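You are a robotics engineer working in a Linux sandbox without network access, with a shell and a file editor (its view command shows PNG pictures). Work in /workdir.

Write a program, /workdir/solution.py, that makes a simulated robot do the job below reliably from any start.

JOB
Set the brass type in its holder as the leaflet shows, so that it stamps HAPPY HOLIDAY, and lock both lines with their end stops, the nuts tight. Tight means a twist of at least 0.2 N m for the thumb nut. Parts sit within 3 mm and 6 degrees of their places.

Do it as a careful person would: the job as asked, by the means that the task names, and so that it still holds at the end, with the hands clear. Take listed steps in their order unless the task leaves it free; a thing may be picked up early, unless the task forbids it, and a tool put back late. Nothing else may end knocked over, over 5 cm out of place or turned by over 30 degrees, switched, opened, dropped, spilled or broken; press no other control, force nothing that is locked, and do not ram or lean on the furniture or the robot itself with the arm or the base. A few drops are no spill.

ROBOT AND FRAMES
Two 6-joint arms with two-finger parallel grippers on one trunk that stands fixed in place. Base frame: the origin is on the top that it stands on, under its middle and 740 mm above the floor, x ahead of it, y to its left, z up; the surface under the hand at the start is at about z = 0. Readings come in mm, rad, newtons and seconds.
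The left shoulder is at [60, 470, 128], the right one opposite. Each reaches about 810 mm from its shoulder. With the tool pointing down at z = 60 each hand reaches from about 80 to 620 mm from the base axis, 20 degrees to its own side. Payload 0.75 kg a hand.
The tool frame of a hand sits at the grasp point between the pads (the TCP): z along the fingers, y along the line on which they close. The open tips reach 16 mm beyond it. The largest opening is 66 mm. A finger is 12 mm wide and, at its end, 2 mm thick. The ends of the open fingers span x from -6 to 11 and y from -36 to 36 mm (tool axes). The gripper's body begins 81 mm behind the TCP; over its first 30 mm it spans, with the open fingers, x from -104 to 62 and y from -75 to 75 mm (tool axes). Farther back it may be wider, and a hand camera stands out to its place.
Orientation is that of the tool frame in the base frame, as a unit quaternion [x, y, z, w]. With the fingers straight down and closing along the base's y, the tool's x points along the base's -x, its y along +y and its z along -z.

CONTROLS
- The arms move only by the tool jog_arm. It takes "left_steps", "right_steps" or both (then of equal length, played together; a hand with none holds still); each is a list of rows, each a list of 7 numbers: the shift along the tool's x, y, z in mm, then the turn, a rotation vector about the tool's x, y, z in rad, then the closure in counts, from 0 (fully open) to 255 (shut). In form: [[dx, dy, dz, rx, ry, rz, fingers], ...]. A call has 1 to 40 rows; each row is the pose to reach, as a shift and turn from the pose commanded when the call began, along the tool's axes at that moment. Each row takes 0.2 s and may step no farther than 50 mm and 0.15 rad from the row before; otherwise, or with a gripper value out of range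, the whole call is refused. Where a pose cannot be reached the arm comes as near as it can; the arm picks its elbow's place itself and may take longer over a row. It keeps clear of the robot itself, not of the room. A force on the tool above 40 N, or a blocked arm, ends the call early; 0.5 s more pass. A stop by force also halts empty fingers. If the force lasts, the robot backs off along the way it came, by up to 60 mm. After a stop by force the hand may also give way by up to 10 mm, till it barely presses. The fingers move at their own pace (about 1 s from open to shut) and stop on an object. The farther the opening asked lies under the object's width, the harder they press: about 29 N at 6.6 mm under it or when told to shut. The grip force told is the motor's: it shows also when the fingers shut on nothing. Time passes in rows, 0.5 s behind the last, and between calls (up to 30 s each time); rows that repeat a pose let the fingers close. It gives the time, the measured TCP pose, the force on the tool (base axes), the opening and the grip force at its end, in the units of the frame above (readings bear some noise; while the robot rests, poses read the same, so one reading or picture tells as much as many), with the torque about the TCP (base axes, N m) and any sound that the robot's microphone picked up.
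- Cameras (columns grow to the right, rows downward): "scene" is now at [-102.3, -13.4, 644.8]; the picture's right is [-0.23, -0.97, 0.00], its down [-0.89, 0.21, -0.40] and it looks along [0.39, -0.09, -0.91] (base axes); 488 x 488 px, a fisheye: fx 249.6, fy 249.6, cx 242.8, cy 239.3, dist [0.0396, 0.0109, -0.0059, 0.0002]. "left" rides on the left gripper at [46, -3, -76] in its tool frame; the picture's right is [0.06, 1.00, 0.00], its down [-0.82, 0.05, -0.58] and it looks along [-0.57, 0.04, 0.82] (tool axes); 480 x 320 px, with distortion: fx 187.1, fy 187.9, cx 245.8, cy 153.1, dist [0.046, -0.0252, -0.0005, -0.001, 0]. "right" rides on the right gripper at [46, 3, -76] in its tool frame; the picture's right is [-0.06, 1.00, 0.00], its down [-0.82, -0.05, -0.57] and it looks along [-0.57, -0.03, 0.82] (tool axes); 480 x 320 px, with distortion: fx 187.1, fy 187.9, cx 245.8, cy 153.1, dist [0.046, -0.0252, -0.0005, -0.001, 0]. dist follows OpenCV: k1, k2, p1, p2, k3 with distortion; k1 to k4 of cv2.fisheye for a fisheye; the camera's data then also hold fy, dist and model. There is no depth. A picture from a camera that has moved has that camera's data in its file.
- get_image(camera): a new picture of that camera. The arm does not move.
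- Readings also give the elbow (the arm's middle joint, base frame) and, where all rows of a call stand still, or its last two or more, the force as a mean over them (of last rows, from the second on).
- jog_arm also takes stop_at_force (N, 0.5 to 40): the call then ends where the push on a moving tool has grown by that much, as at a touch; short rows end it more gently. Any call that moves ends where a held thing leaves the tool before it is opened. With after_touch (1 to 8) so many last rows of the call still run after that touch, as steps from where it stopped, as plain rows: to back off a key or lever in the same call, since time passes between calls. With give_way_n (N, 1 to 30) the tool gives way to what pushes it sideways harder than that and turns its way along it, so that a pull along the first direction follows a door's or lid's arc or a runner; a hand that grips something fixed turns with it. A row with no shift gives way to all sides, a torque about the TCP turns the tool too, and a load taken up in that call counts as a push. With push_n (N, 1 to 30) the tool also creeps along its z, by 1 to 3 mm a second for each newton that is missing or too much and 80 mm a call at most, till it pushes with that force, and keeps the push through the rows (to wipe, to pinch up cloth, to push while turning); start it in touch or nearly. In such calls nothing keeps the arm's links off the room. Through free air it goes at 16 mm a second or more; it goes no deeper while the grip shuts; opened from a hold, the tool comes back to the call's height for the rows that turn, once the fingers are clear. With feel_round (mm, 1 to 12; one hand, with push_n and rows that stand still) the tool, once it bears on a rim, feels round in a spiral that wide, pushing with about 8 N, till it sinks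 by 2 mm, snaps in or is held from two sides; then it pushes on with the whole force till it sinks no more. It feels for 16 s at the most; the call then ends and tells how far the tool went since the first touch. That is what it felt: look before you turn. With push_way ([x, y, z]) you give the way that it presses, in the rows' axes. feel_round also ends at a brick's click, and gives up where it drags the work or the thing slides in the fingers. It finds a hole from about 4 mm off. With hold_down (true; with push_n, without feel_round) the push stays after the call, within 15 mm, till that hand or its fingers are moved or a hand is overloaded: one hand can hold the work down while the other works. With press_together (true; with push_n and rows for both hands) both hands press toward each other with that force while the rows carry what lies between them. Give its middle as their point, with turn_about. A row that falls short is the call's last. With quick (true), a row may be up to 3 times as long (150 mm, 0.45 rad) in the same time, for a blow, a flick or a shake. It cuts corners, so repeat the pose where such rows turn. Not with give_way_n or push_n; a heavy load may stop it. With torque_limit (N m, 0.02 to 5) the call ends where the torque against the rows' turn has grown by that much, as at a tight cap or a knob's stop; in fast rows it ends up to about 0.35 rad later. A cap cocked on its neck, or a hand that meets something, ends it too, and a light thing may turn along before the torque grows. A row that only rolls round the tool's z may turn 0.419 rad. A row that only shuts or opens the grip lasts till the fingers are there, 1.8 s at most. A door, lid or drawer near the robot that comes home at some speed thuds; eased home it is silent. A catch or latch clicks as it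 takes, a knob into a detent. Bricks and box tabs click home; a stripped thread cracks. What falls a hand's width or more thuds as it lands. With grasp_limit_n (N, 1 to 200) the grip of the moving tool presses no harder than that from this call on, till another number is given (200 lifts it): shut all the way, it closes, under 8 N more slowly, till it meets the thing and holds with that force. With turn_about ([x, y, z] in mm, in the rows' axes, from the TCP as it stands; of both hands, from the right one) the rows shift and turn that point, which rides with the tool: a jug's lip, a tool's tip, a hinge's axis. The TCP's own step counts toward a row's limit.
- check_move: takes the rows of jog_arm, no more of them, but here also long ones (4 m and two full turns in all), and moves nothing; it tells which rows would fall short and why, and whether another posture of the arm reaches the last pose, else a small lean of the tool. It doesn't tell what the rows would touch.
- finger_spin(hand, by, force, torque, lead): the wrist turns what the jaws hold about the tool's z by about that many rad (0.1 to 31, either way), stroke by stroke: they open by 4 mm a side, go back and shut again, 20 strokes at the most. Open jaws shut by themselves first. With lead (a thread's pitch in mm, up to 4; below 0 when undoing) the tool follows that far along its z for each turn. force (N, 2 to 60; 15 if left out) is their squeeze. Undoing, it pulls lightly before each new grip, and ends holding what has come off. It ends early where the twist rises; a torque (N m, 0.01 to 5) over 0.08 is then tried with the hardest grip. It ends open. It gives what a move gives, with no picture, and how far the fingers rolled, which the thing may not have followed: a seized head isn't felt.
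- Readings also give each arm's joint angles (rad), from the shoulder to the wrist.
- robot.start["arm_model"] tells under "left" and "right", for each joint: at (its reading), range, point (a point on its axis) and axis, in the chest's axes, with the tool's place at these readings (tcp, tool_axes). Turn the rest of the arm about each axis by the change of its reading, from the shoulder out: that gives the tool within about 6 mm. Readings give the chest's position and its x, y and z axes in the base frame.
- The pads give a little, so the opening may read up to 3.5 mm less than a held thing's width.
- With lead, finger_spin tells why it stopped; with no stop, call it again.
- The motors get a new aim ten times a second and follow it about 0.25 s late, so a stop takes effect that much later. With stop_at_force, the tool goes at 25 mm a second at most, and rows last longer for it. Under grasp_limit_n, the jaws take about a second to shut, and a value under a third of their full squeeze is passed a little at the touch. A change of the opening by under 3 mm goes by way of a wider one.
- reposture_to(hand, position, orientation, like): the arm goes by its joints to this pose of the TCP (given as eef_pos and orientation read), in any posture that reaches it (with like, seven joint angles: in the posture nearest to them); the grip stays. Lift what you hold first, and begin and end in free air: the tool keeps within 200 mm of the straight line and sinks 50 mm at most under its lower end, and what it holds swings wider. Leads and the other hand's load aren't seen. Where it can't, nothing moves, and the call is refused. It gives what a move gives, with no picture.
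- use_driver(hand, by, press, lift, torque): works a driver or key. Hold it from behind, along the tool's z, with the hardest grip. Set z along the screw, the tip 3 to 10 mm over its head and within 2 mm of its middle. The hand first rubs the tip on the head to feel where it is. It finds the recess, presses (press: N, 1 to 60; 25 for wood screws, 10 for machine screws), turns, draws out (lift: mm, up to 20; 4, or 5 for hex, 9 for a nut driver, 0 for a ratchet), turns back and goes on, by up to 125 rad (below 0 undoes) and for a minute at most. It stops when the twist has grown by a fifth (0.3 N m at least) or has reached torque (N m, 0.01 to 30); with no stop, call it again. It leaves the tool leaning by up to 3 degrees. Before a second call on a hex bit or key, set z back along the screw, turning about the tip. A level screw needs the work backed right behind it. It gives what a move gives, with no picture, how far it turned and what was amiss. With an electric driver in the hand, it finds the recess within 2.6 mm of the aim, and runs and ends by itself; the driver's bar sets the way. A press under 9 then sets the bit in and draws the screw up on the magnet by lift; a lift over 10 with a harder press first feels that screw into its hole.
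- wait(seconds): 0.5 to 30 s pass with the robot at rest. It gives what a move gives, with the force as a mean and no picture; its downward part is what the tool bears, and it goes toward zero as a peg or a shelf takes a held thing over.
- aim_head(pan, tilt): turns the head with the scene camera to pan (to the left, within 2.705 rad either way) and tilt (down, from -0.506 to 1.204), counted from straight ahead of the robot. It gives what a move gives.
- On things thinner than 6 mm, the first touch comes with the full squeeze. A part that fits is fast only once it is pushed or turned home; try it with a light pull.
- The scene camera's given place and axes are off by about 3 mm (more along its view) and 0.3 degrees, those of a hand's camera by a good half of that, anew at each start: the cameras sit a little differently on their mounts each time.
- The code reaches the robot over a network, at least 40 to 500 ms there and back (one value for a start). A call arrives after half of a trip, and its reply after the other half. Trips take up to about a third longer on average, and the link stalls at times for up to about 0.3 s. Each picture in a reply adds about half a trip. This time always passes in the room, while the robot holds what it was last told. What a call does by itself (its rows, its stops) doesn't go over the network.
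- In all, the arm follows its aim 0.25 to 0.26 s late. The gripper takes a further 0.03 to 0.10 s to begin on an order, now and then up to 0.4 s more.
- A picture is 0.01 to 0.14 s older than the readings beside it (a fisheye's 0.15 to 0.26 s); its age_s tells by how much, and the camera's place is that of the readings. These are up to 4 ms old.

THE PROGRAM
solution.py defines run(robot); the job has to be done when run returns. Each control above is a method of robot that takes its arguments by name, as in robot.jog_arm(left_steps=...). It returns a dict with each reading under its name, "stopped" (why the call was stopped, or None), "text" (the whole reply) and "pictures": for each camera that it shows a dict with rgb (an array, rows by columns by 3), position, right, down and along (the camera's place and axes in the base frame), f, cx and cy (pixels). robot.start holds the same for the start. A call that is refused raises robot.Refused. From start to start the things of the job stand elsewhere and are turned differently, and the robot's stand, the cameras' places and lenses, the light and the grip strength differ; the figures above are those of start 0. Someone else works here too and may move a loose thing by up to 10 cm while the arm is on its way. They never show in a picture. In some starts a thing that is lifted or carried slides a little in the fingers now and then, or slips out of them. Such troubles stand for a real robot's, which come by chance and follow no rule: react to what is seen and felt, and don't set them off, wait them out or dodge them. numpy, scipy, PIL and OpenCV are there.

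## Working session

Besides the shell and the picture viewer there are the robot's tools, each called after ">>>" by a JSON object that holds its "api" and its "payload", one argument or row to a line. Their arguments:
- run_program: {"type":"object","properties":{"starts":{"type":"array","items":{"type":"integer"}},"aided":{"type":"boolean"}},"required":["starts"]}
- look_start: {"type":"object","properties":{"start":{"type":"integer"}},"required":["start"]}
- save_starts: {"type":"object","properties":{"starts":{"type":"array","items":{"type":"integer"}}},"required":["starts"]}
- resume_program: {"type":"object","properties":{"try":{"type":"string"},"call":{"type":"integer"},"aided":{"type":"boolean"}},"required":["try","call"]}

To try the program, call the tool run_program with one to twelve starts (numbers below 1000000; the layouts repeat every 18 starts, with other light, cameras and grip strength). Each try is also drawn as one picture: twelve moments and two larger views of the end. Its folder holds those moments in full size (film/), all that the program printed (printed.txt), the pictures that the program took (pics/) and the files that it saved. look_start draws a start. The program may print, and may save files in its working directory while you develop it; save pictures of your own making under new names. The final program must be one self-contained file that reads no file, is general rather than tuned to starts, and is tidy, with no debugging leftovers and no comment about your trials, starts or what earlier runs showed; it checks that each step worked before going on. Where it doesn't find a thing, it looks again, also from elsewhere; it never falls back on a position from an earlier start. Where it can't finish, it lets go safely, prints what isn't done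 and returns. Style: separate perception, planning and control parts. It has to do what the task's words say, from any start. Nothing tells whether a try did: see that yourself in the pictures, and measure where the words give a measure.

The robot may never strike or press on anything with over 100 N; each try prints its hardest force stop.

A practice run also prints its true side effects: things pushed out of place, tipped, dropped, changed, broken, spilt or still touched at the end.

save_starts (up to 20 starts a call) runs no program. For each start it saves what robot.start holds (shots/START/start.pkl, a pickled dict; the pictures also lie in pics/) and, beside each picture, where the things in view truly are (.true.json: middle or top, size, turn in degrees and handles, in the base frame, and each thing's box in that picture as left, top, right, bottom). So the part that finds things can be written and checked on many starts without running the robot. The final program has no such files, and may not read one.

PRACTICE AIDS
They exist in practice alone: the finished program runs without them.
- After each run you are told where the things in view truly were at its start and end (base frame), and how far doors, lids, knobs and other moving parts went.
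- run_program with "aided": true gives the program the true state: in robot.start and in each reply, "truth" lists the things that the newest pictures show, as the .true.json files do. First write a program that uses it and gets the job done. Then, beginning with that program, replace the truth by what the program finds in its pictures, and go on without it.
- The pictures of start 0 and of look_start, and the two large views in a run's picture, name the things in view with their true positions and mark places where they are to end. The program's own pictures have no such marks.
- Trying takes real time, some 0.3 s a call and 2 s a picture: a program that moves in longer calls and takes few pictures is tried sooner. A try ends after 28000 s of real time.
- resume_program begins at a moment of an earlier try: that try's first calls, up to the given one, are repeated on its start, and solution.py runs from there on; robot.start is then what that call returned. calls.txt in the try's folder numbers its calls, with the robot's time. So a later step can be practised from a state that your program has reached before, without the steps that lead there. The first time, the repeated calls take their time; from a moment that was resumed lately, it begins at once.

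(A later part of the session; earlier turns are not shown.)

```bash
cd /workdir; ls; wc -l src/*.py
```

```text
__pycache__
build.py
cal.py
cal0.pkl
cap.txt
chain.py
crop.py
det4.pkl
dev.py
e1.py
e2.py
e3.py
e4.py
e5.py
e6.py
e7.py
e8.py
ed.py
explore.py
geo.py
gl.py
hooks.py
kin.py
mont.py
pics
pics.py
plan.json
prog.py
runs
shots
sm.sh
solution.py
solution_dev.py
src
src_bak1
src_bak2
src_bak3
src_bak4
st1.py
start0
t1.py
t10.py
t11.py
t12.py
t13.py
t14.py
t15.py
t16.py
t17.py
t18.py
t19.py
t2.py
t20.py
t21.py
t22.py
t23.py
t24.py
t25.py
t26.py
t27.py
t28.py
t29.py
t3.py
t30.py
t31.py
t32.py
t33.py
t34.py
t35.py
t36.py
t37.py
t38.py
t39.py
t4.py
t40.py
t41.py
t42.py
t43.py
t44.py
t45.py
t46.py
t5.py
t6.py
t7.py
t8.py
t9.py
text.npy
tr.sh
v
x_check.py
x_drop.py
x_env.py
x_nut.py
   213 src/1_common.py
   492 src/2_pictures.py
   102 src/3_table.py
   285 src/4_atlas.py
   385 src/5_plan.py
   183 src/6_arm.py
   653 src/7_job.py
  2313 total
```

```bash
cd /workdir; cat tr.sh sm.sh; W=220 ./tr.sh 021_start42 780 830
```

```text
#!/bin/bash
# tr.sh run [from-call] [to-call] [exclude-regex]
awk -v a=${2:-0} -v b=${3:-99999} '{n=substr($1,2)+0; if ($1 ~ /^\[/) k=(n>=a&&n<=b); if (k) print}' /workdir/runs/$1/trace.txt | grep -Ev "${4:-picture|  seen|~~|\^\^}" | sed -E 's/array//g; s/ +/ /g; s/\[ /[/g; s/ \]/]/g; s/miss\(holder axes\)/miss/' | cut -c1-${W:-190}
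#!/bin/bash
# sm.sh run [from] [n]: summary lines
./tr.sh $1 ${2:-0} ${4:-99999} "zzzz" | grep -E "EXAMINE|blocks|FALLEN|MISHAP|\] pick|TABLE|SURVEY|DROP|TRUTH|REPLAN|ASIDE|inserted|tight|SOUND" | grep -v "blocks \[\]" | head -${3:-50}
[780 1806s] roll 0.04 0.10 q6 -1.48 [-143.95 21.92 27.44] op 24.5
[781 1808s] roll 0.04 0.15 q6 -1.44 [-143.86 21.41 27.44] op 24.4
[782 1809s] roll 0.04 0.23 q6 -1.40 [-143.85 21.18 27.54] op 24.2
[783 1811s] roll 0.04 0.20 q6 -1.35 [-143.45 20.37 27.54] op 24.2
[784 1813s] roll 0.04 0.20 q6 -1.31 [-143.28 19.88 27.44] op 24.2
[785 1814s] roll 0.04 0.19 q6 -1.27 [-143.19 19.27 27.33] op 24.2
[786 1816s] roll 0.04 0.27 q6 -1.23 [-143.06 18.76 27.34] op 23.5
[787 1818s] roll 0.04 0.39 q6 -1.20 [-143.06 18.56 27.34] op 23.5
[788 1819s] roll 0.04 0.43 q6 -1.16 [-143.27 18.34 27.34] op 23.5
[789 1821s] roll -0.02 0.24 q6 -1.16 [-143.27 18.34 27.34] op 23.5
[789 1821s] tight True
[793 1827s] mark nut 0.97 (([0.86, -0.8]), '-0.0')
[793 1827s] === checkpoint 17 nut
[795 1827s] pick left nut standing [250.4 -34.3 12.] yaw 0 way 270 0 0 gap 7 cost 0.0 final
[798 1836s] mark nut 0.94 (([-0.05, -0.03]), '0.0')
[800 1842s] go z 34.0 miss [0.71 -0.66 3.39] [-0.29 0.02 0.07] F [3.1, -8.5, -1.6] op 40.0
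[801 1844s] settle [-0.66 -0.71 3.39] -> [0.44 1.06 0.19] [0.07 0.03 0.17] n 1
[802 1846s] go z 18.0 miss [-0.28 0.47 -0.2] [0.02 0.02 0.32] F [-1.6, 3.8, -4.2] op 40.4
[802 1846s] settle [0.47 0.28 -0.2] -> [0.47 0.28 -0.2] [0.02 0.02 0.32] n 0
[803 1848s] held opening 25.0 hold-plan [0.2 0. 0.15] [0. 0.42 0.]
[806 1853s] mark nut 0.87 (([-0.15, -0.97]), '0.0')
[807 1857s] go z 50.6 miss [0.92 1.5 1.17] [-0.02 -0.14 0.1] F [-2.2, 2.8, -1.9] op 24.9
[812 1866s] settle [1.52 -0.92 1.17] -> [-0.29 0.1 -0.42] [0.45 0.48 -0.19] n 5
[813 1868s] go z 42.1 miss [-0.88 -0.27 -4.5] [0.63 0.39 -0.1] F [-1.1, 1.5, 5.0] op 24.5
[813 1868s] inserted 2.0321266278444305
[814 1871s] roll 2.56 0.06 q6 2.72 [-147.13 -23.37 33.96] op 24.7
[816 1876s] roll -5.39 -0.01 q6 -2.66 [-145.41 -24.58 32.87] op 36.8
[817 1878s] go z 40.0 miss [-1.98 -0.68 -2.68] [0.31 0.48 0.01] F [1.1, -1.3, 1.7] op 36.2
[820 1884s] settle [-0.68 1.98 -2.66] -> [0.31 0.72 0.26] [0.07 0.51 0.11] n 3
[821 1885s] MISHAP the nut is not between the fingers
[821 1885s] === checkpoint afresh
[829 1904s] TABLE parts EN unexplained []
[829 1904s] TRUTH []
```

```bash
cd /workdir; cat src/7_job.py
```

```text
# =============================================================================
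# Control: getting about and looking
# =============================================================================

TIME_ALLOWED = 6000.0  # seconds, after which the job is given up
FROM_ABOVE = {"tilts": (17,), "aim": (0, 0, 74)}
FROM_ASLANT = [{"tilts": (tilt,), "aim": (x, 0, z)}
               for tilt, x, z in ((-34, 20, 34), (-24, -8, 44), (-12, -40, 47), (0, -76, 42))]


class Scout:
    """Takes the cameras to where they see, and keeps the Atlas up to date."""

    def __init__(self, robot):
        self.robot = robot
        self.atlas = Atlas({side: Chain(robot.start, side) for side in SIDES})
        self.planner = Planner(self.atlas)
        self.arms = {side: Arm(robot, side, self.atlas) for side in SIDES}

    @property
    def has_time(self):
        return max(arm.time for arm in self.arms.values()) < TIME_ALLOWED

    def _route(self, side, start, goal, opening, *lead_in):
        """The first of the planner's routes that the robot finds no fault with, or None."""
        routes = itertools.islice(self.planner.routes(side, start, goal, opening), 3)
        return next((path for path in routes if self.arms[side].can_follow(*lead_in, path)), None)

    def _route_from_here(self, side, goal):
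        for other in SIDES:
            if other != side:
                self.park(other)
        return self._route(side, self.arms[side].pose, goal, self.arms[side].opening)

    def can_make(self, move):
        start, goal = (tool_pose(pose, move.grasp) for pose in (move.start, move.goal))
        there = self._route_from_here(move.side, start)
        return bool(there and self._route(move.side, start, goal, move.grasp.width, there))

    def try_travel(self, side, goal):
        """Takes a hand to a pose, with the other one parked. Tells whether there was a route."""
        path = self._route_from_here(side, goal)
        if path:
            self.arms[side].follow(path)
        return bool(path)

    def travel(self, side, goal):
        if not self.try_travel(side, goal):
            raise Mishap(f"no route for the {side} hand")

    def park(self, side):
        arm, home = self.arms[side], self.planner.parking(side)
        if apart(arm.pose[:3, 3], home[:3, 3]) > 60:
            path = self.atlas.table and self._route(side, arm.pose, home, WIDE_OPEN)
            arm.follow(path or self.planner.retreat(side, arm.pose))
        arm.pin_command()

    def look_at(self, point, earlier=None, **wishes):
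        """A picture of a point from the best pose that can be reached, or None."""
        earlier = [] if earlier is None else earlier
        for side, tool in itertools.islice(self.planner.views(point, earlier=earlier, **wishes), 8):
            if self.try_travel(side, tool):
                earlier.append(tool)
                picture = self.arms[side].picture()
                self.atlas.absorb(picture)
                return picture
        earlier.append(np.eye(4))
        return None

    def view_table(self):
        for side in SIDES:
            self.park(side)
        for pan, tilt in ((0, 1.0), (0.2, 1.15), (-0.2, 0.85)):
            self.robot.aim_head(pan=pan, tilt=tilt)
            self.robot.wait(seconds=0.5)
            table = TableView(Picture(self.robot.get_image(camera="scene")["pictures"]["scene"]))
            if ((table.holder is not None or self.atlas.holder)
                    and (table.leaflet is not None or self.atlas.leaflet is not None)):
                self.atlas.take_table(table)
                return
        raise Mishap("the holder and the leaflet are not to be seen")

    def calibrate(self, side):
        """Looks at some type and at the holder from several sides, to learn an arm's errors."""
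        point, earlier = self.planner.practice_point(side), []
        for tilts, distance, margin in (((0,), 100, 25), ((20,), 90, 20), ((-20,), 75, 12),
                                        ((0, 10), 68, 5)):
            self.look_at(point, earlier, sides=[side], tilts=tilts, aim=(0, 0, distance),
                         margin=margin)
        earlier = []
        for x in (-65, -40, -90, -65, -65):
            self.look_at(carry(self.atlas.holder.pose, (x, 0, RAIL_TOP)), earlier, sides=[side])
            if self.atlas.words_seen(side) >= 9:
                break
        if self.atlas.words_seen(side) < 4:
            raise Mishap(f"the {side} hand does not find the holder where it should be")

    def look_at_hints(self):
        """Has a close look, or two, at each thing that is not known yet."""
        def worth_a_look(hint):
            stops = sum(part.kind == "stop" for part in self.atlas.known())
            return len(hint.views) < 2 and (hint.kind != "stop" or stops < len(LINES))

        while hints := list(filter(worth_a_look, self.atlas.unexplained())):
            hint = min(hints, key=lambda hint: (hint.kind, min(
                apart(hint.state, arm.pose[:3, 3]) for arm in self.arms.values())))
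            self.look_at(hint.state[:3], hint.views)

    def look_aslant(self, point, yaw):
        """A picture of the side of a thing that faces away from a yaw, or None."""
        yaws = np.degrees(yaw) + np.array([0, -25, 25])
        pictures = (self.look_at(point, yaws=yaws, **stance) for stance in FROM_ASLANT)
        return next(filter(None, pictures), None)

    def examine(self, hint):
        """Finds out from all sides how a thing lies that is not on its foot, and notes the part."""
        floor = self.atlas.ground(hint.state)[0]
        point = np.r_[hint.state[:2], floor + 15]
        picture = (self.look_at(point, hint.views, **FROM_ABOVE)
                   or self.look_at(point, hint.views))
        if hint not in self.atlas.unexplained():
            return
        outlines = find_outlines(picture, hint.kind, point, self.atlas.known()) if picture else []
        if not outlines:
            self.atlas.hints.remove(hint)
            return
        pose = outlines[0][0]
        hint.state[:2] = pose[:2, 3]
        pictures = [self.look_aslant(pose[:3, 3] - (0, 0, 5), yaw_of(pose) + turn)
                    for turn in np.arange(4) * np.pi / 2]
        if hint not in self.atlas.unexplained():
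            return
        pose, size = find_fallen([picture, *filter(None, pictures)], hint.kind, outlines[0],
                                 self.atlas.ground(hint.state)[0], self.atlas.known())
        if size.min() > 6:
            hint.state[:2] = pose[:2, 3]
            self.atlas.parts.append(Part.at(hint.kind, pose, size=tuple(size), posture="lying"))
        else:
            self.atlas.hints.remove(hint)

    def look_for_strays(self, point, kinds):
        """Looks down on a place for blocks or stops that the head's camera has not told apart."""
        picture = kinds and self.look_at(point, **FROM_ABOVE)
        for kind in kinds if picture else ():
            for pose, _ in find_outlines(picture, kind, point, self.atlas.known()):
                if all(apart(pose[:3, 3], hint.state) > 20 for hint in self.atlas.unexplained()):
                    self.atlas.expect(kind, pose)


# =============================================================================
# Control: taking parts and putting them in their places
# =============================================================================

MOST_SLIDE = {"stop": 2.5, "nut": 1.6}
AROUND_STUD = ((0, 0), (0.9, 0), (-0.9, 0), (0, 0.9), (0, -0.9), (1.8, 0), (-1.8, 0))

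Load = namedtuple("Load", "side part grasp mark")


class Setter:
    """Carries out moves. Each step raises a Mishap if it did not work."""

    def __init__(self, scout):
        self.scout, self.atlas, self.planner = scout, scout.atlas, scout.planner
        self.load = None

    @property
    def arm(self):
        return self.scout.arms[self.load.side]

    def pick(self, move, must_see):
        """Takes a part. Tells False if a look from close by calls for a new plan."""
        arm, part, grasp = self.scout.arms[move.side], move.part, move.grasp
        turn = inverse(part.pose) @ move.start
        self.scout.travel(move.side, aloft(tool_pose(move.start, grasp)))
        seen = self.atlas.absorb(arm.picture())
        if must_see and part.posture == "standing" and part not in seen:
            self.atlas.doubt(part)
            return False
        start = part.pose @ turn
        if not self.planner.can_grasp(Room(self.atlas, part), move.side, start, grasp, -0.8):
            return False
        tool = tool_pose(start, grasp)
        arm.set_fingers(grasp.width + 2 * grasp.gap)
        above = drawn_up(tool, part.state[2] + 10 + abs(grasp.way.tilt) / 8 - carry(tool, PINCH)[2])
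        arm.go(above)
        arm.settle(above, tolerance=grasp.gap / 4)
        arm.go(tool, 6)
        if arm.miss(tool)[2] > -5.0:
            arm.settle(tool, tolerance=0.8)
        if arm.miss(tool)[2] < -3.5:
            raise Mishap(f"something is in the {move.side} hand's way")
        arm.set_fingers(0)
        self.atlas.forget(part)
        hold, offset = squeezed(inverse(arm.pose) @ start, grasp.hold), np.eye(4)
        if grasp.rough:
            grasp = grasp._replace(width=max(arm.opening + 1, 10.5))
        elif part.kind in GLYPHS:
            offset = find_mark(arm.picture(), part.kind, arm.pose @ hold)
        if offset is None or not -4 < arm.opening - grasp.width < 1:
            arm.set_fingers(move.grasp.width + 2 * grasp.gap)
            raise Mishap(f"{part.kind} is not between the fingers as it should be")
        grasp = grasp._replace(hold=hold @ frame(0.6 * offset[:3, 3]))
        self.load = Load(move.side, part, grasp, hold @ offset)
        return True

    def is_holding(self):
        return self.load is not None and self.arm.opening > self.load.grasp.width / 2

    def has_slid(self):
        """Whether the held part has left the place that it had between the fingers."""
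        _, part, grasp, mark = self.load
        picture = self.arm.picture()
        self.atlas.absorb_words(picture)
        if not self.is_holding():
            raise Mishap(f"{part.kind} has slipped out")
        offset = find_mark(picture, part.kind, self.arm.pose @ mark)
        if offset is None:
            return part.kind in GLYPHS
        if part.kind in HOLES:
            grasp = grasp._replace(hold=mark @ frame(offset[:3, 3] / 2))
            self.load = self.load._replace(grasp=grasp)
        return apart(offset[:3, 3], (0, 0)) > MOST_SLIDE.get(part.kind, 1.4)

    def let_go(self, gap):
        """Lets go of the held part and rises. A stop that stands on its edge is pushed over."""
        arm, (_, part, grasp, _) = self.arm, self.load
        arm.relax()
        arm.set_fingers(grasp.width + 2 * gap)
        self.load = None
        if part.kind == "stop" and grasp.width < 15:
            at_its_top = raised(arm.pose, 16 - carry(arm.pose, (0, 0, FINGERTIP))[2])
            arm.go(at_its_top)
            arm.go(at_its_top @ frame((0, gap + 17, 0)), 4)
        arm.rise()
        arm.set_fingers(WIDE_OPEN)

    def put_down(self, goal):
        """Puts the held part down. Tells False if it could not get there, or the spot is taken."""
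        arm, (side, part, grasp, _) = self.arm, self.load
        tool = tool_pose(goal, grasp)
        if not self.scout.try_travel(side, aloft(tool)):
            return False
        self.atlas.absorb(arm.picture())
        if not self.planner.is_free(part, goal[:3, 3]):
            return False
        arm.go(raised(tool, 6))
        arm.go(raised(tool, -2), 3)
        self.let_go(7)
        self.atlas.expect(part.kind, goal)
        self.atlas.absorb(arm.picture())
        return True

    def put_aside(self):
        """Puts the held part on a bare spot, where it comes to rest squarely."""
        side, part, grasp, _ = self.load
        self.arm.rise()
        spots = self.planner.aside(side, part, grasp, self.arm.pose[:3, 3])
        if not any(map(self.put_down, spots)):
            self.scout.park(side)
            raise Mishap(f"no spot to put {part.kind} on")

    def insert(self, place, hover, tries):
        """Lowers the held part to a place in the holder's frame, shifted by each of the tries.

        Gives how high it then stands above the place, or None if it had slid in the fingers.
        """
        arm, (side, part, _, _) = self.arm, self.load

        def held_at(x, y, z):
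            return tool_pose(self.atlas.holder.pose @ frame((x, y, z)) @ place, self.load.grasp)

        self.scout.travel(side, held_at(-3 * (part.kind in GLYPHS), 0, hover + 11))
        for x, y in tries:
            if self.has_slid():
                return None
            foot = carry(self.load.grasp.hold, (0, 0, -part.size[2]))
            arm.go(held_at(x, y, hover), 5)
            arm.settle(held_at(x, y, hover), foot, 0.45)
            for z in (hover - 10, -2.5) if hover > 12 else (-2.5,):
                arm.go(held_at(x, y, z), 3)
                height = -arm.miss(held_at(x, y, 0), foot)[2]
                if height > hover - 6.5:
                    break
            if height < max(3.0, hover / 4):
                return height
            arm.go(held_at(x, y, hover + 3), 5)
        raise Mishap(f"{part.kind} does not go into its place")

    def set_type(self, slot, line_end):
        """Sets a piece of type a little short of its place, and slides it home."""
        arm, grasp = self.arm, self.load.grasp
        place = frame((line_end - 3.5, 0, 0)) @ slot.place
        height = self.insert(place, 8.5, ((0, 0), (-1, 1.3), (-1, -1.3)))
        if height is None:
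            return False
        home = frame((5, 0, height + 0.3)) @ slot.place
        arm.go(tool_pose(self.atlas.holder.pose @ home, grasp), 2)
        self.let_go(4)
        return True

    def set_stop(self, slot):
        if self.insert(slot.place, STUD_TOP - PLATE_TOP + 3.5, AROUND_STUD) is None:
            return False
        self.let_go(4)
        return True

    def set_nut(self, slot, goal):
        """Puts a nut on its stud and starts it on the thread."""
        arm, side = self.arm, self.load.side
        place = slot.place @ level(0, 0, 0, yaw_of(goal) - self.atlas.holder.state[3])
        if self.insert(raised(place, NUT_TRAVEL - 1.5), 6.0, AROUND_STUD) is None:
            return False
        self.load = None
        last = self.planner.stroke(side, self.planner.on_nut(side, slot))[1]
        self.screw_down(side, slot, arm.roll(last - arm.wrist_roll, torque_limit=0.1) is None)
        return True

    def go_on_with_nut(self, slot):
        """Tightens a nut that is on its stud already. Gives the side that did it."""
        side = min(SIDES, key=lambda side: self.planner.strain(
            side, self.planner.on_nut(side, slot)))
        self.scout.travel(side, aloft(self.planner.on_nut(side, slot)))
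        self.screw_down(side, slot)
        return side

    def screw_down(self, side, slot, resists=False):
        """Runs a nut down its stud, stroke by stroke, and tightens it."""
        arm, tool = self.scout.arms[side], self.planner.on_nut(side, slot)
        first, last = self.planner.stroke(side, tool)

        def grip(roll):
            arm.roll(roll - arm.wrist_roll)
            turned = tool @ level(0, 0, 0, roll - arm.chain.joints(tool)[5])
            arm.go(turned, 6)
            arm.settle(turned, (0, 0, PINCH[2]), 1.2)
            arm.set_fingers(0)
            if abs(arm.opening - SIZE["nut"][0]) > 4:
                raise Mishap("the nut is not between the fingers")

        for _ in range(int(2 * np.pi * (NUT_TRAVEL + 4) / NUT_PITCH / max(last - first, 1))):
            arm.set_fingers(CLEAR_OF_NUT)
            if resists:
                arm.rise()
                grip(np.clip(arm.wrist_roll, first, last - 1.0))
                tight = self.tighten(arm)
                arm.set_fingers(CLEAR_OF_NUT)
                if tight:
                    arm.rise()
                    arm.set_fingers(WIDE_OPEN)
                    return
            grip(first)
            resists = arm.roll(last - first, 0.24, torque_limit=0.1) is None
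        raise Mishap("the nut does not get tight")

    @staticmethod
    def tighten(arm):
        """Turns in small steps till the twist is there or the pads slip. Tells if it was enough."""
        twists, best = [], 0.0
        while len(twists) < 20 and best < TWIST_WANTED:
            twist = arm.roll(0.045, 0.016)
            if twist is None:
                raise Mishap("the hand was stopped on the nut")
            twists.append(twist)
            best = max(best, sum(twists[-3:]) / 3)
        arm.roll(-0.02, 0.016)
        return best > TWIST_ENOUGH


# =============================================================================
# Control: the job
# =============================================================================

class Job:
    """Fills one slot after the other, checks each, and starts afresh after a mishap."""

    MOST_TRIES = 16

    def __init__(self, robot):
        self.scout = Scout(robot)
        self.atlas, self.planner = self.scout.atlas, self.scout.planner
        self.setter = Setter(self.scout)
        self.slots = job_slots()
        self.tries = [0] * len(self.slots)
        self.tried_grips, self.unsearched = [], []
        self.lines_checked = False

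    def open_slots(self):
        return [index for index in range(len(self.slots)) if index not in self.atlas.seated]

    def line_of(self, index):
        """The slots of type in a slot's channel."""
        return [other for other, slot in enumerate(self.slots)
                if slot.kind in GLYPHS and slot.place[1, 3] == self.slots[index].place[1, 3]]

    # ----- checking

    def offset_of(self, picture, index):
        """How a slot's part lies from its place, or None if the picture does not show it there."""
        kind, pose = self.slots[index].kind, self.atlas.holder.pose @ self.slots[index].place
        if kind == "stop":
            match = find_stop(picture, pose, 3, on_steel=True)
            return match and inverse(pose) @ match.pose
        return find_mark(picture, kind, pose, (0, 1, 5) if kind in GLYPHS else (0, 1))

    def check(self, indices, picture=None):
        """Looks at seated parts, from several sides if need be. Gives those that are amiss."""
        amiss, views = list(indices), {index: [] for index in indices}
        while amiss:
            for index in list(amiss) if picture else []:
                pose = self.atlas.holder.pose @ self.slots[index].place
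                if picture.range_to(pose[:3, 3]) < 190 and picture.shows(carry(pose, ring(11))):
                    offset = self.offset_of(picture, index)
                    kind = self.slots[index].kind
                    if (offset is not None
                            and apart(offset[:3, 3], (0, 0)) < (3.5 if kind == "stop" else 2.4)
                            and abs(yaw_of(offset)) < np.radians(12 if kind == "O" else 5)):
                        self.atlas.seated[index].state[:2] = (pose @ offset)[:2, 3]
                        amiss.remove(index)
            index = next((index for index in amiss if len(views[index]) < 2), None)
            if index is None:
                break
            picture = self.scout.look_at(self.atlas.seated[index].state[:3], views[index])
        return amiss

    def reopen(self, index):
        """Counts a slot's part as loose again, and the type that follows it in its line."""
        later = [other for other in self.line_of(index) if other > index]
        for other in [index] + later:
            if part := self.atlas.seated.pop(other, None):
                self.atlas.expect(part.kind, part.pose)

    def check_type(self):
        """Checks the lines that have no stop yet."""
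        unlocked = [self.line_of(index) for index in self.open_slots()
                    if self.slots[index].kind == "stop"]
        for index in self.check([index for index in sum(unlocked, [])
                                 if index in self.atlas.seated]):
            self.reopen(index)

    def line_end(self, index):
        """How far the last piece of type in a slot's channel stands back from its place."""
        last = max((other for other in self.line_of(index) if other in self.atlas.seated),
                   default=None)
        if last is None:
            return 0.0
        x = carry(inverse(self.atlas.holder.pose), self.atlas.seated[last].state[:3])[0]
        return min(0.0, x - self.slots[last].place[0, 3])

    # ----- finding

    def missing(self):
        """The rough kinds of the parts that are needed and not known."""
        needed = Counter(self.slots[index].kind for index in self.open_slots())
        lacking = needed - Counter(part.kind for part in self.atlas.parts)
        return sorted({rough_kind(kind) for kind in lacking})

    def candidates(self, kind):
        parts = [part for part in self.atlas.parts if part.kind == kind]
        unread = [part for part in self.atlas.parts if part.kind == "block"]
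        return parts or (unread if kind != "stop" else [])

    def search(self, kind):
        """Looks for a part, ever more thoroughly, till one is known."""
        def examine_fallen():
            for hint in self.atlas.unexplained():
                if hint.kind == rough_kind(kind) and not self.candidates(kind):
                    self.scout.examine(hint)

        def sweep():
            while self.unsearched and self.scout.has_time and not self.candidates(kind):
                self.scout.look_for_strays(self.unsearched.pop(), [rough_kind(kind)])
                self.scout.look_at_hints()
                examine_fallen()

        for step in (self.scout.look_at_hints, self.scout.view_table, self.scout.look_at_hints,
                     examine_fallen, sweep):
            if self.candidates(kind):
                break
            step()
        return self.candidates(kind)

    def plan_search(self, point):
        """Lays out where to look for a missing part, from a point outward."""
        self.unsearched = sorted(self.planner.hiding_places(), key=lambda spot: -apart(spot, point))

    def stray(self):
        """A loose part that lies on the holder, the farthest from the bar first, or None."""
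        for hint in self.atlas.unexplained():
            if self.atlas.on_holder(hint.state) and hint.kind in self.missing():
                self.scout.examine(hint)
            elif self.atlas.on_holder(hint.state):
                self.atlas.hints.remove(hint)
        strays = [part for part in self.atlas.parts if self.atlas.on_holder(part.state)]
        return min(strays, default=None,
                   key=lambda part: carry(inverse(self.atlas.holder.pose), part.state[:3])[0])

    # ----- doing

    def advance(self, index):
        """Makes one move toward filling a slot."""
        slot, stray = self.slots[index], self.stray()
        place = self.atlas.holder.pose @ slot.place
        if stray and stray.kind == slot.kind == "nut" and apart(stray.state, place[:3, 3]) < 5:
            self.atlas.forget(stray)
            self.confirm(index, self.setter.go_on_with_nut(slot))
        elif stray and stray.kind != slot.kind:
            self.make(index, self.choose(self.clearing_moves(stray)))
        else:
            parts = [stray] if stray else self.search(slot.kind)
            moves = itertools.chain(self.planner.moves(parts, slot),
                                    *map(self.clearing_moves, self.neighbours(parts)))
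            self.make(index, self.choose(moves))

    def neighbours(self, parts):
        """The parts that crowd some others, but for spare type, which has to stay where it is."""
        needed = [self.slots[index].kind for index in self.open_slots()] + ["block"]
        return [other for other in self.atlas.parts if other.kind in needed and any(
            0 < apart(other.state, part.state) < (other.size[0] + part.size[0]) / 2 + 20
            for part in parts)]

    def clearing_moves(self, part):
        """Moves that take a part out of the way."""
        slots = [self.slots[index] for index in self.open_slots()]
        its_slot = next((slot for slot in slots if slot.kind == part.kind), slots[0])
        yield from self.planner.moves([part], its_slot, to_slot=False)

    def make(self, index, move):
        if move is None:
            self.tried_grips.clear()
            raise Mishap(f"no way to bring {self.slots[index].kind} to its place")
        self.tried_grips.append((move.side, tool_pose(move.start, move.grasp)))
        if self.setter.pick(move, must_see=len(self.tried_grips) < 3):
            self.tried_grips.clear()
            if move.final and self.set_part(index, move):
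                self.confirm(index, move.side)
            elif move.final or not self.setter.put_down(move.goal):
                self.setter.put_aside()

    def choose(self, moves):
        """The first move that the robot can make, and whose grip has not just failed twice."""
        def failures(move):
            tool = tool_pose(move.start, move.grasp)
            return sum(side == move.side and apart(pose[:3, 3], tool[:3, 3]) < 5
                       and np.linalg.norm(turn_vector(pose[:3, :3] @ tool[:3, :3].T)) < 0.15
                       for side, pose in self.tried_grips)

        return next((move for move in itertools.islice(moves, 60)
                     if failures(move) < 2 and self.scout.can_make(move)), None)

    def confirm(self, index, side):
        slot = self.slots[index]
        self.atlas.seated[index] = Part.at(slot.kind, self.atlas.holder.pose @ slot.place)
        picture = self.scout.arms[side].picture()
        self.atlas.absorb(picture)
        if self.check([index], picture):
            self.reopen(index)
            raise Mishap(f"{slot.kind} does not sit in its place")

    def set_part(self, index, move):
        slot = self.slots[index]
        if slot.kind == "nut":
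            return self.setter.set_nut(slot, move.goal)
        if slot.kind == "stop":
            return self.setter.set_stop(slot)
        return self.setter.set_type(slot, self.line_end(index))

    def free_hands(self):
        if self.setter.is_holding():
            self.setter.put_aside()
        elif self.setter.load:
            self.plan_search(self.setter.arm.pose[:3, 3])
            self.setter.load = None
        for arm in self.scout.arms.values():
            if arm.closure == 255:
                arm.set_fingers(arm.opening + 10)
            arm.rise()
            arm.set_fingers(WIDE_OPEN)

    def start_afresh(self):
        self.free_hands()
        self.scout.view_table()
        self.check_type()
        self.scout.look_at_hints()
        for x in (-40, -135):
            self.scout.look_for_strays(carry(self.atlas.holder.pose, (x, 0, 25)), self.missing())
        self.scout.look_at_hints()

    def prepare(self):
        self.atlas.clear()
        self.free_hands()
        self.scout.view_table()
        self.plan_search(carry(self.atlas.holder.pose, (PLATE_MIDDLE, 0, 0)))
        for side in SIDES:
            self.scout.calibrate(side)
        self.scout.look_at_hints()

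    @staticmethod
    def attempt(step, *arguments):
        """Takes a step, and tells whether it worked. No fault may keep a hand from letting go."""
        try:
            step(*arguments)
        except Exception as mishap:
            print(f"Setback: {mishap}")
            return False
        return True

    def recover(self, step):
        """Takes a step that may need several attempts."""
        return any(self.attempt(step) for _ in range(4))

    def next_step(self, index):
        if self.slots[index].kind == "stop" and not self.lines_checked:
            self.check_type()
            self.lines_checked = self.open_slots()[0] == index
        else:
            self.tries[index] += 1
            self.advance(index)

    def work(self):
        while self.open_slots() and self.scout.has_time:
            index = self.open_slots()[0]
            if self.tries[index] == self.MOST_TRIES:
                return
            if not self.attempt(self.next_step, index):
                self.lines_checked = False
                if not self.recover(self.start_afresh):
                    return

    def check_result(self):
        """Has a last look at the type and the nuts; a stop under its nut cannot have moved."""
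        self.free_hands()
        for index in self.check([index for index in self.atlas.seated
                                 if self.slots[index].kind != "stop"]):
            del self.atlas.seated[index]

    def stand_clear(self):
        self.free_hands()
        for side in SIDES:
            self.scout.park(side)

    def finish(self):
        self.recover(self.check_result)
        self.recover(self.stand_clear)
        undone = [self.slots[index].kind for index in self.open_slots()]
        print("Not done: " + ", ".join(undone) if undone else "Both lines are set and locked.")


def run(robot):
    job = Job(robot)
    if job.recover(job.prepare):
        job.work()
    job.finish()
```

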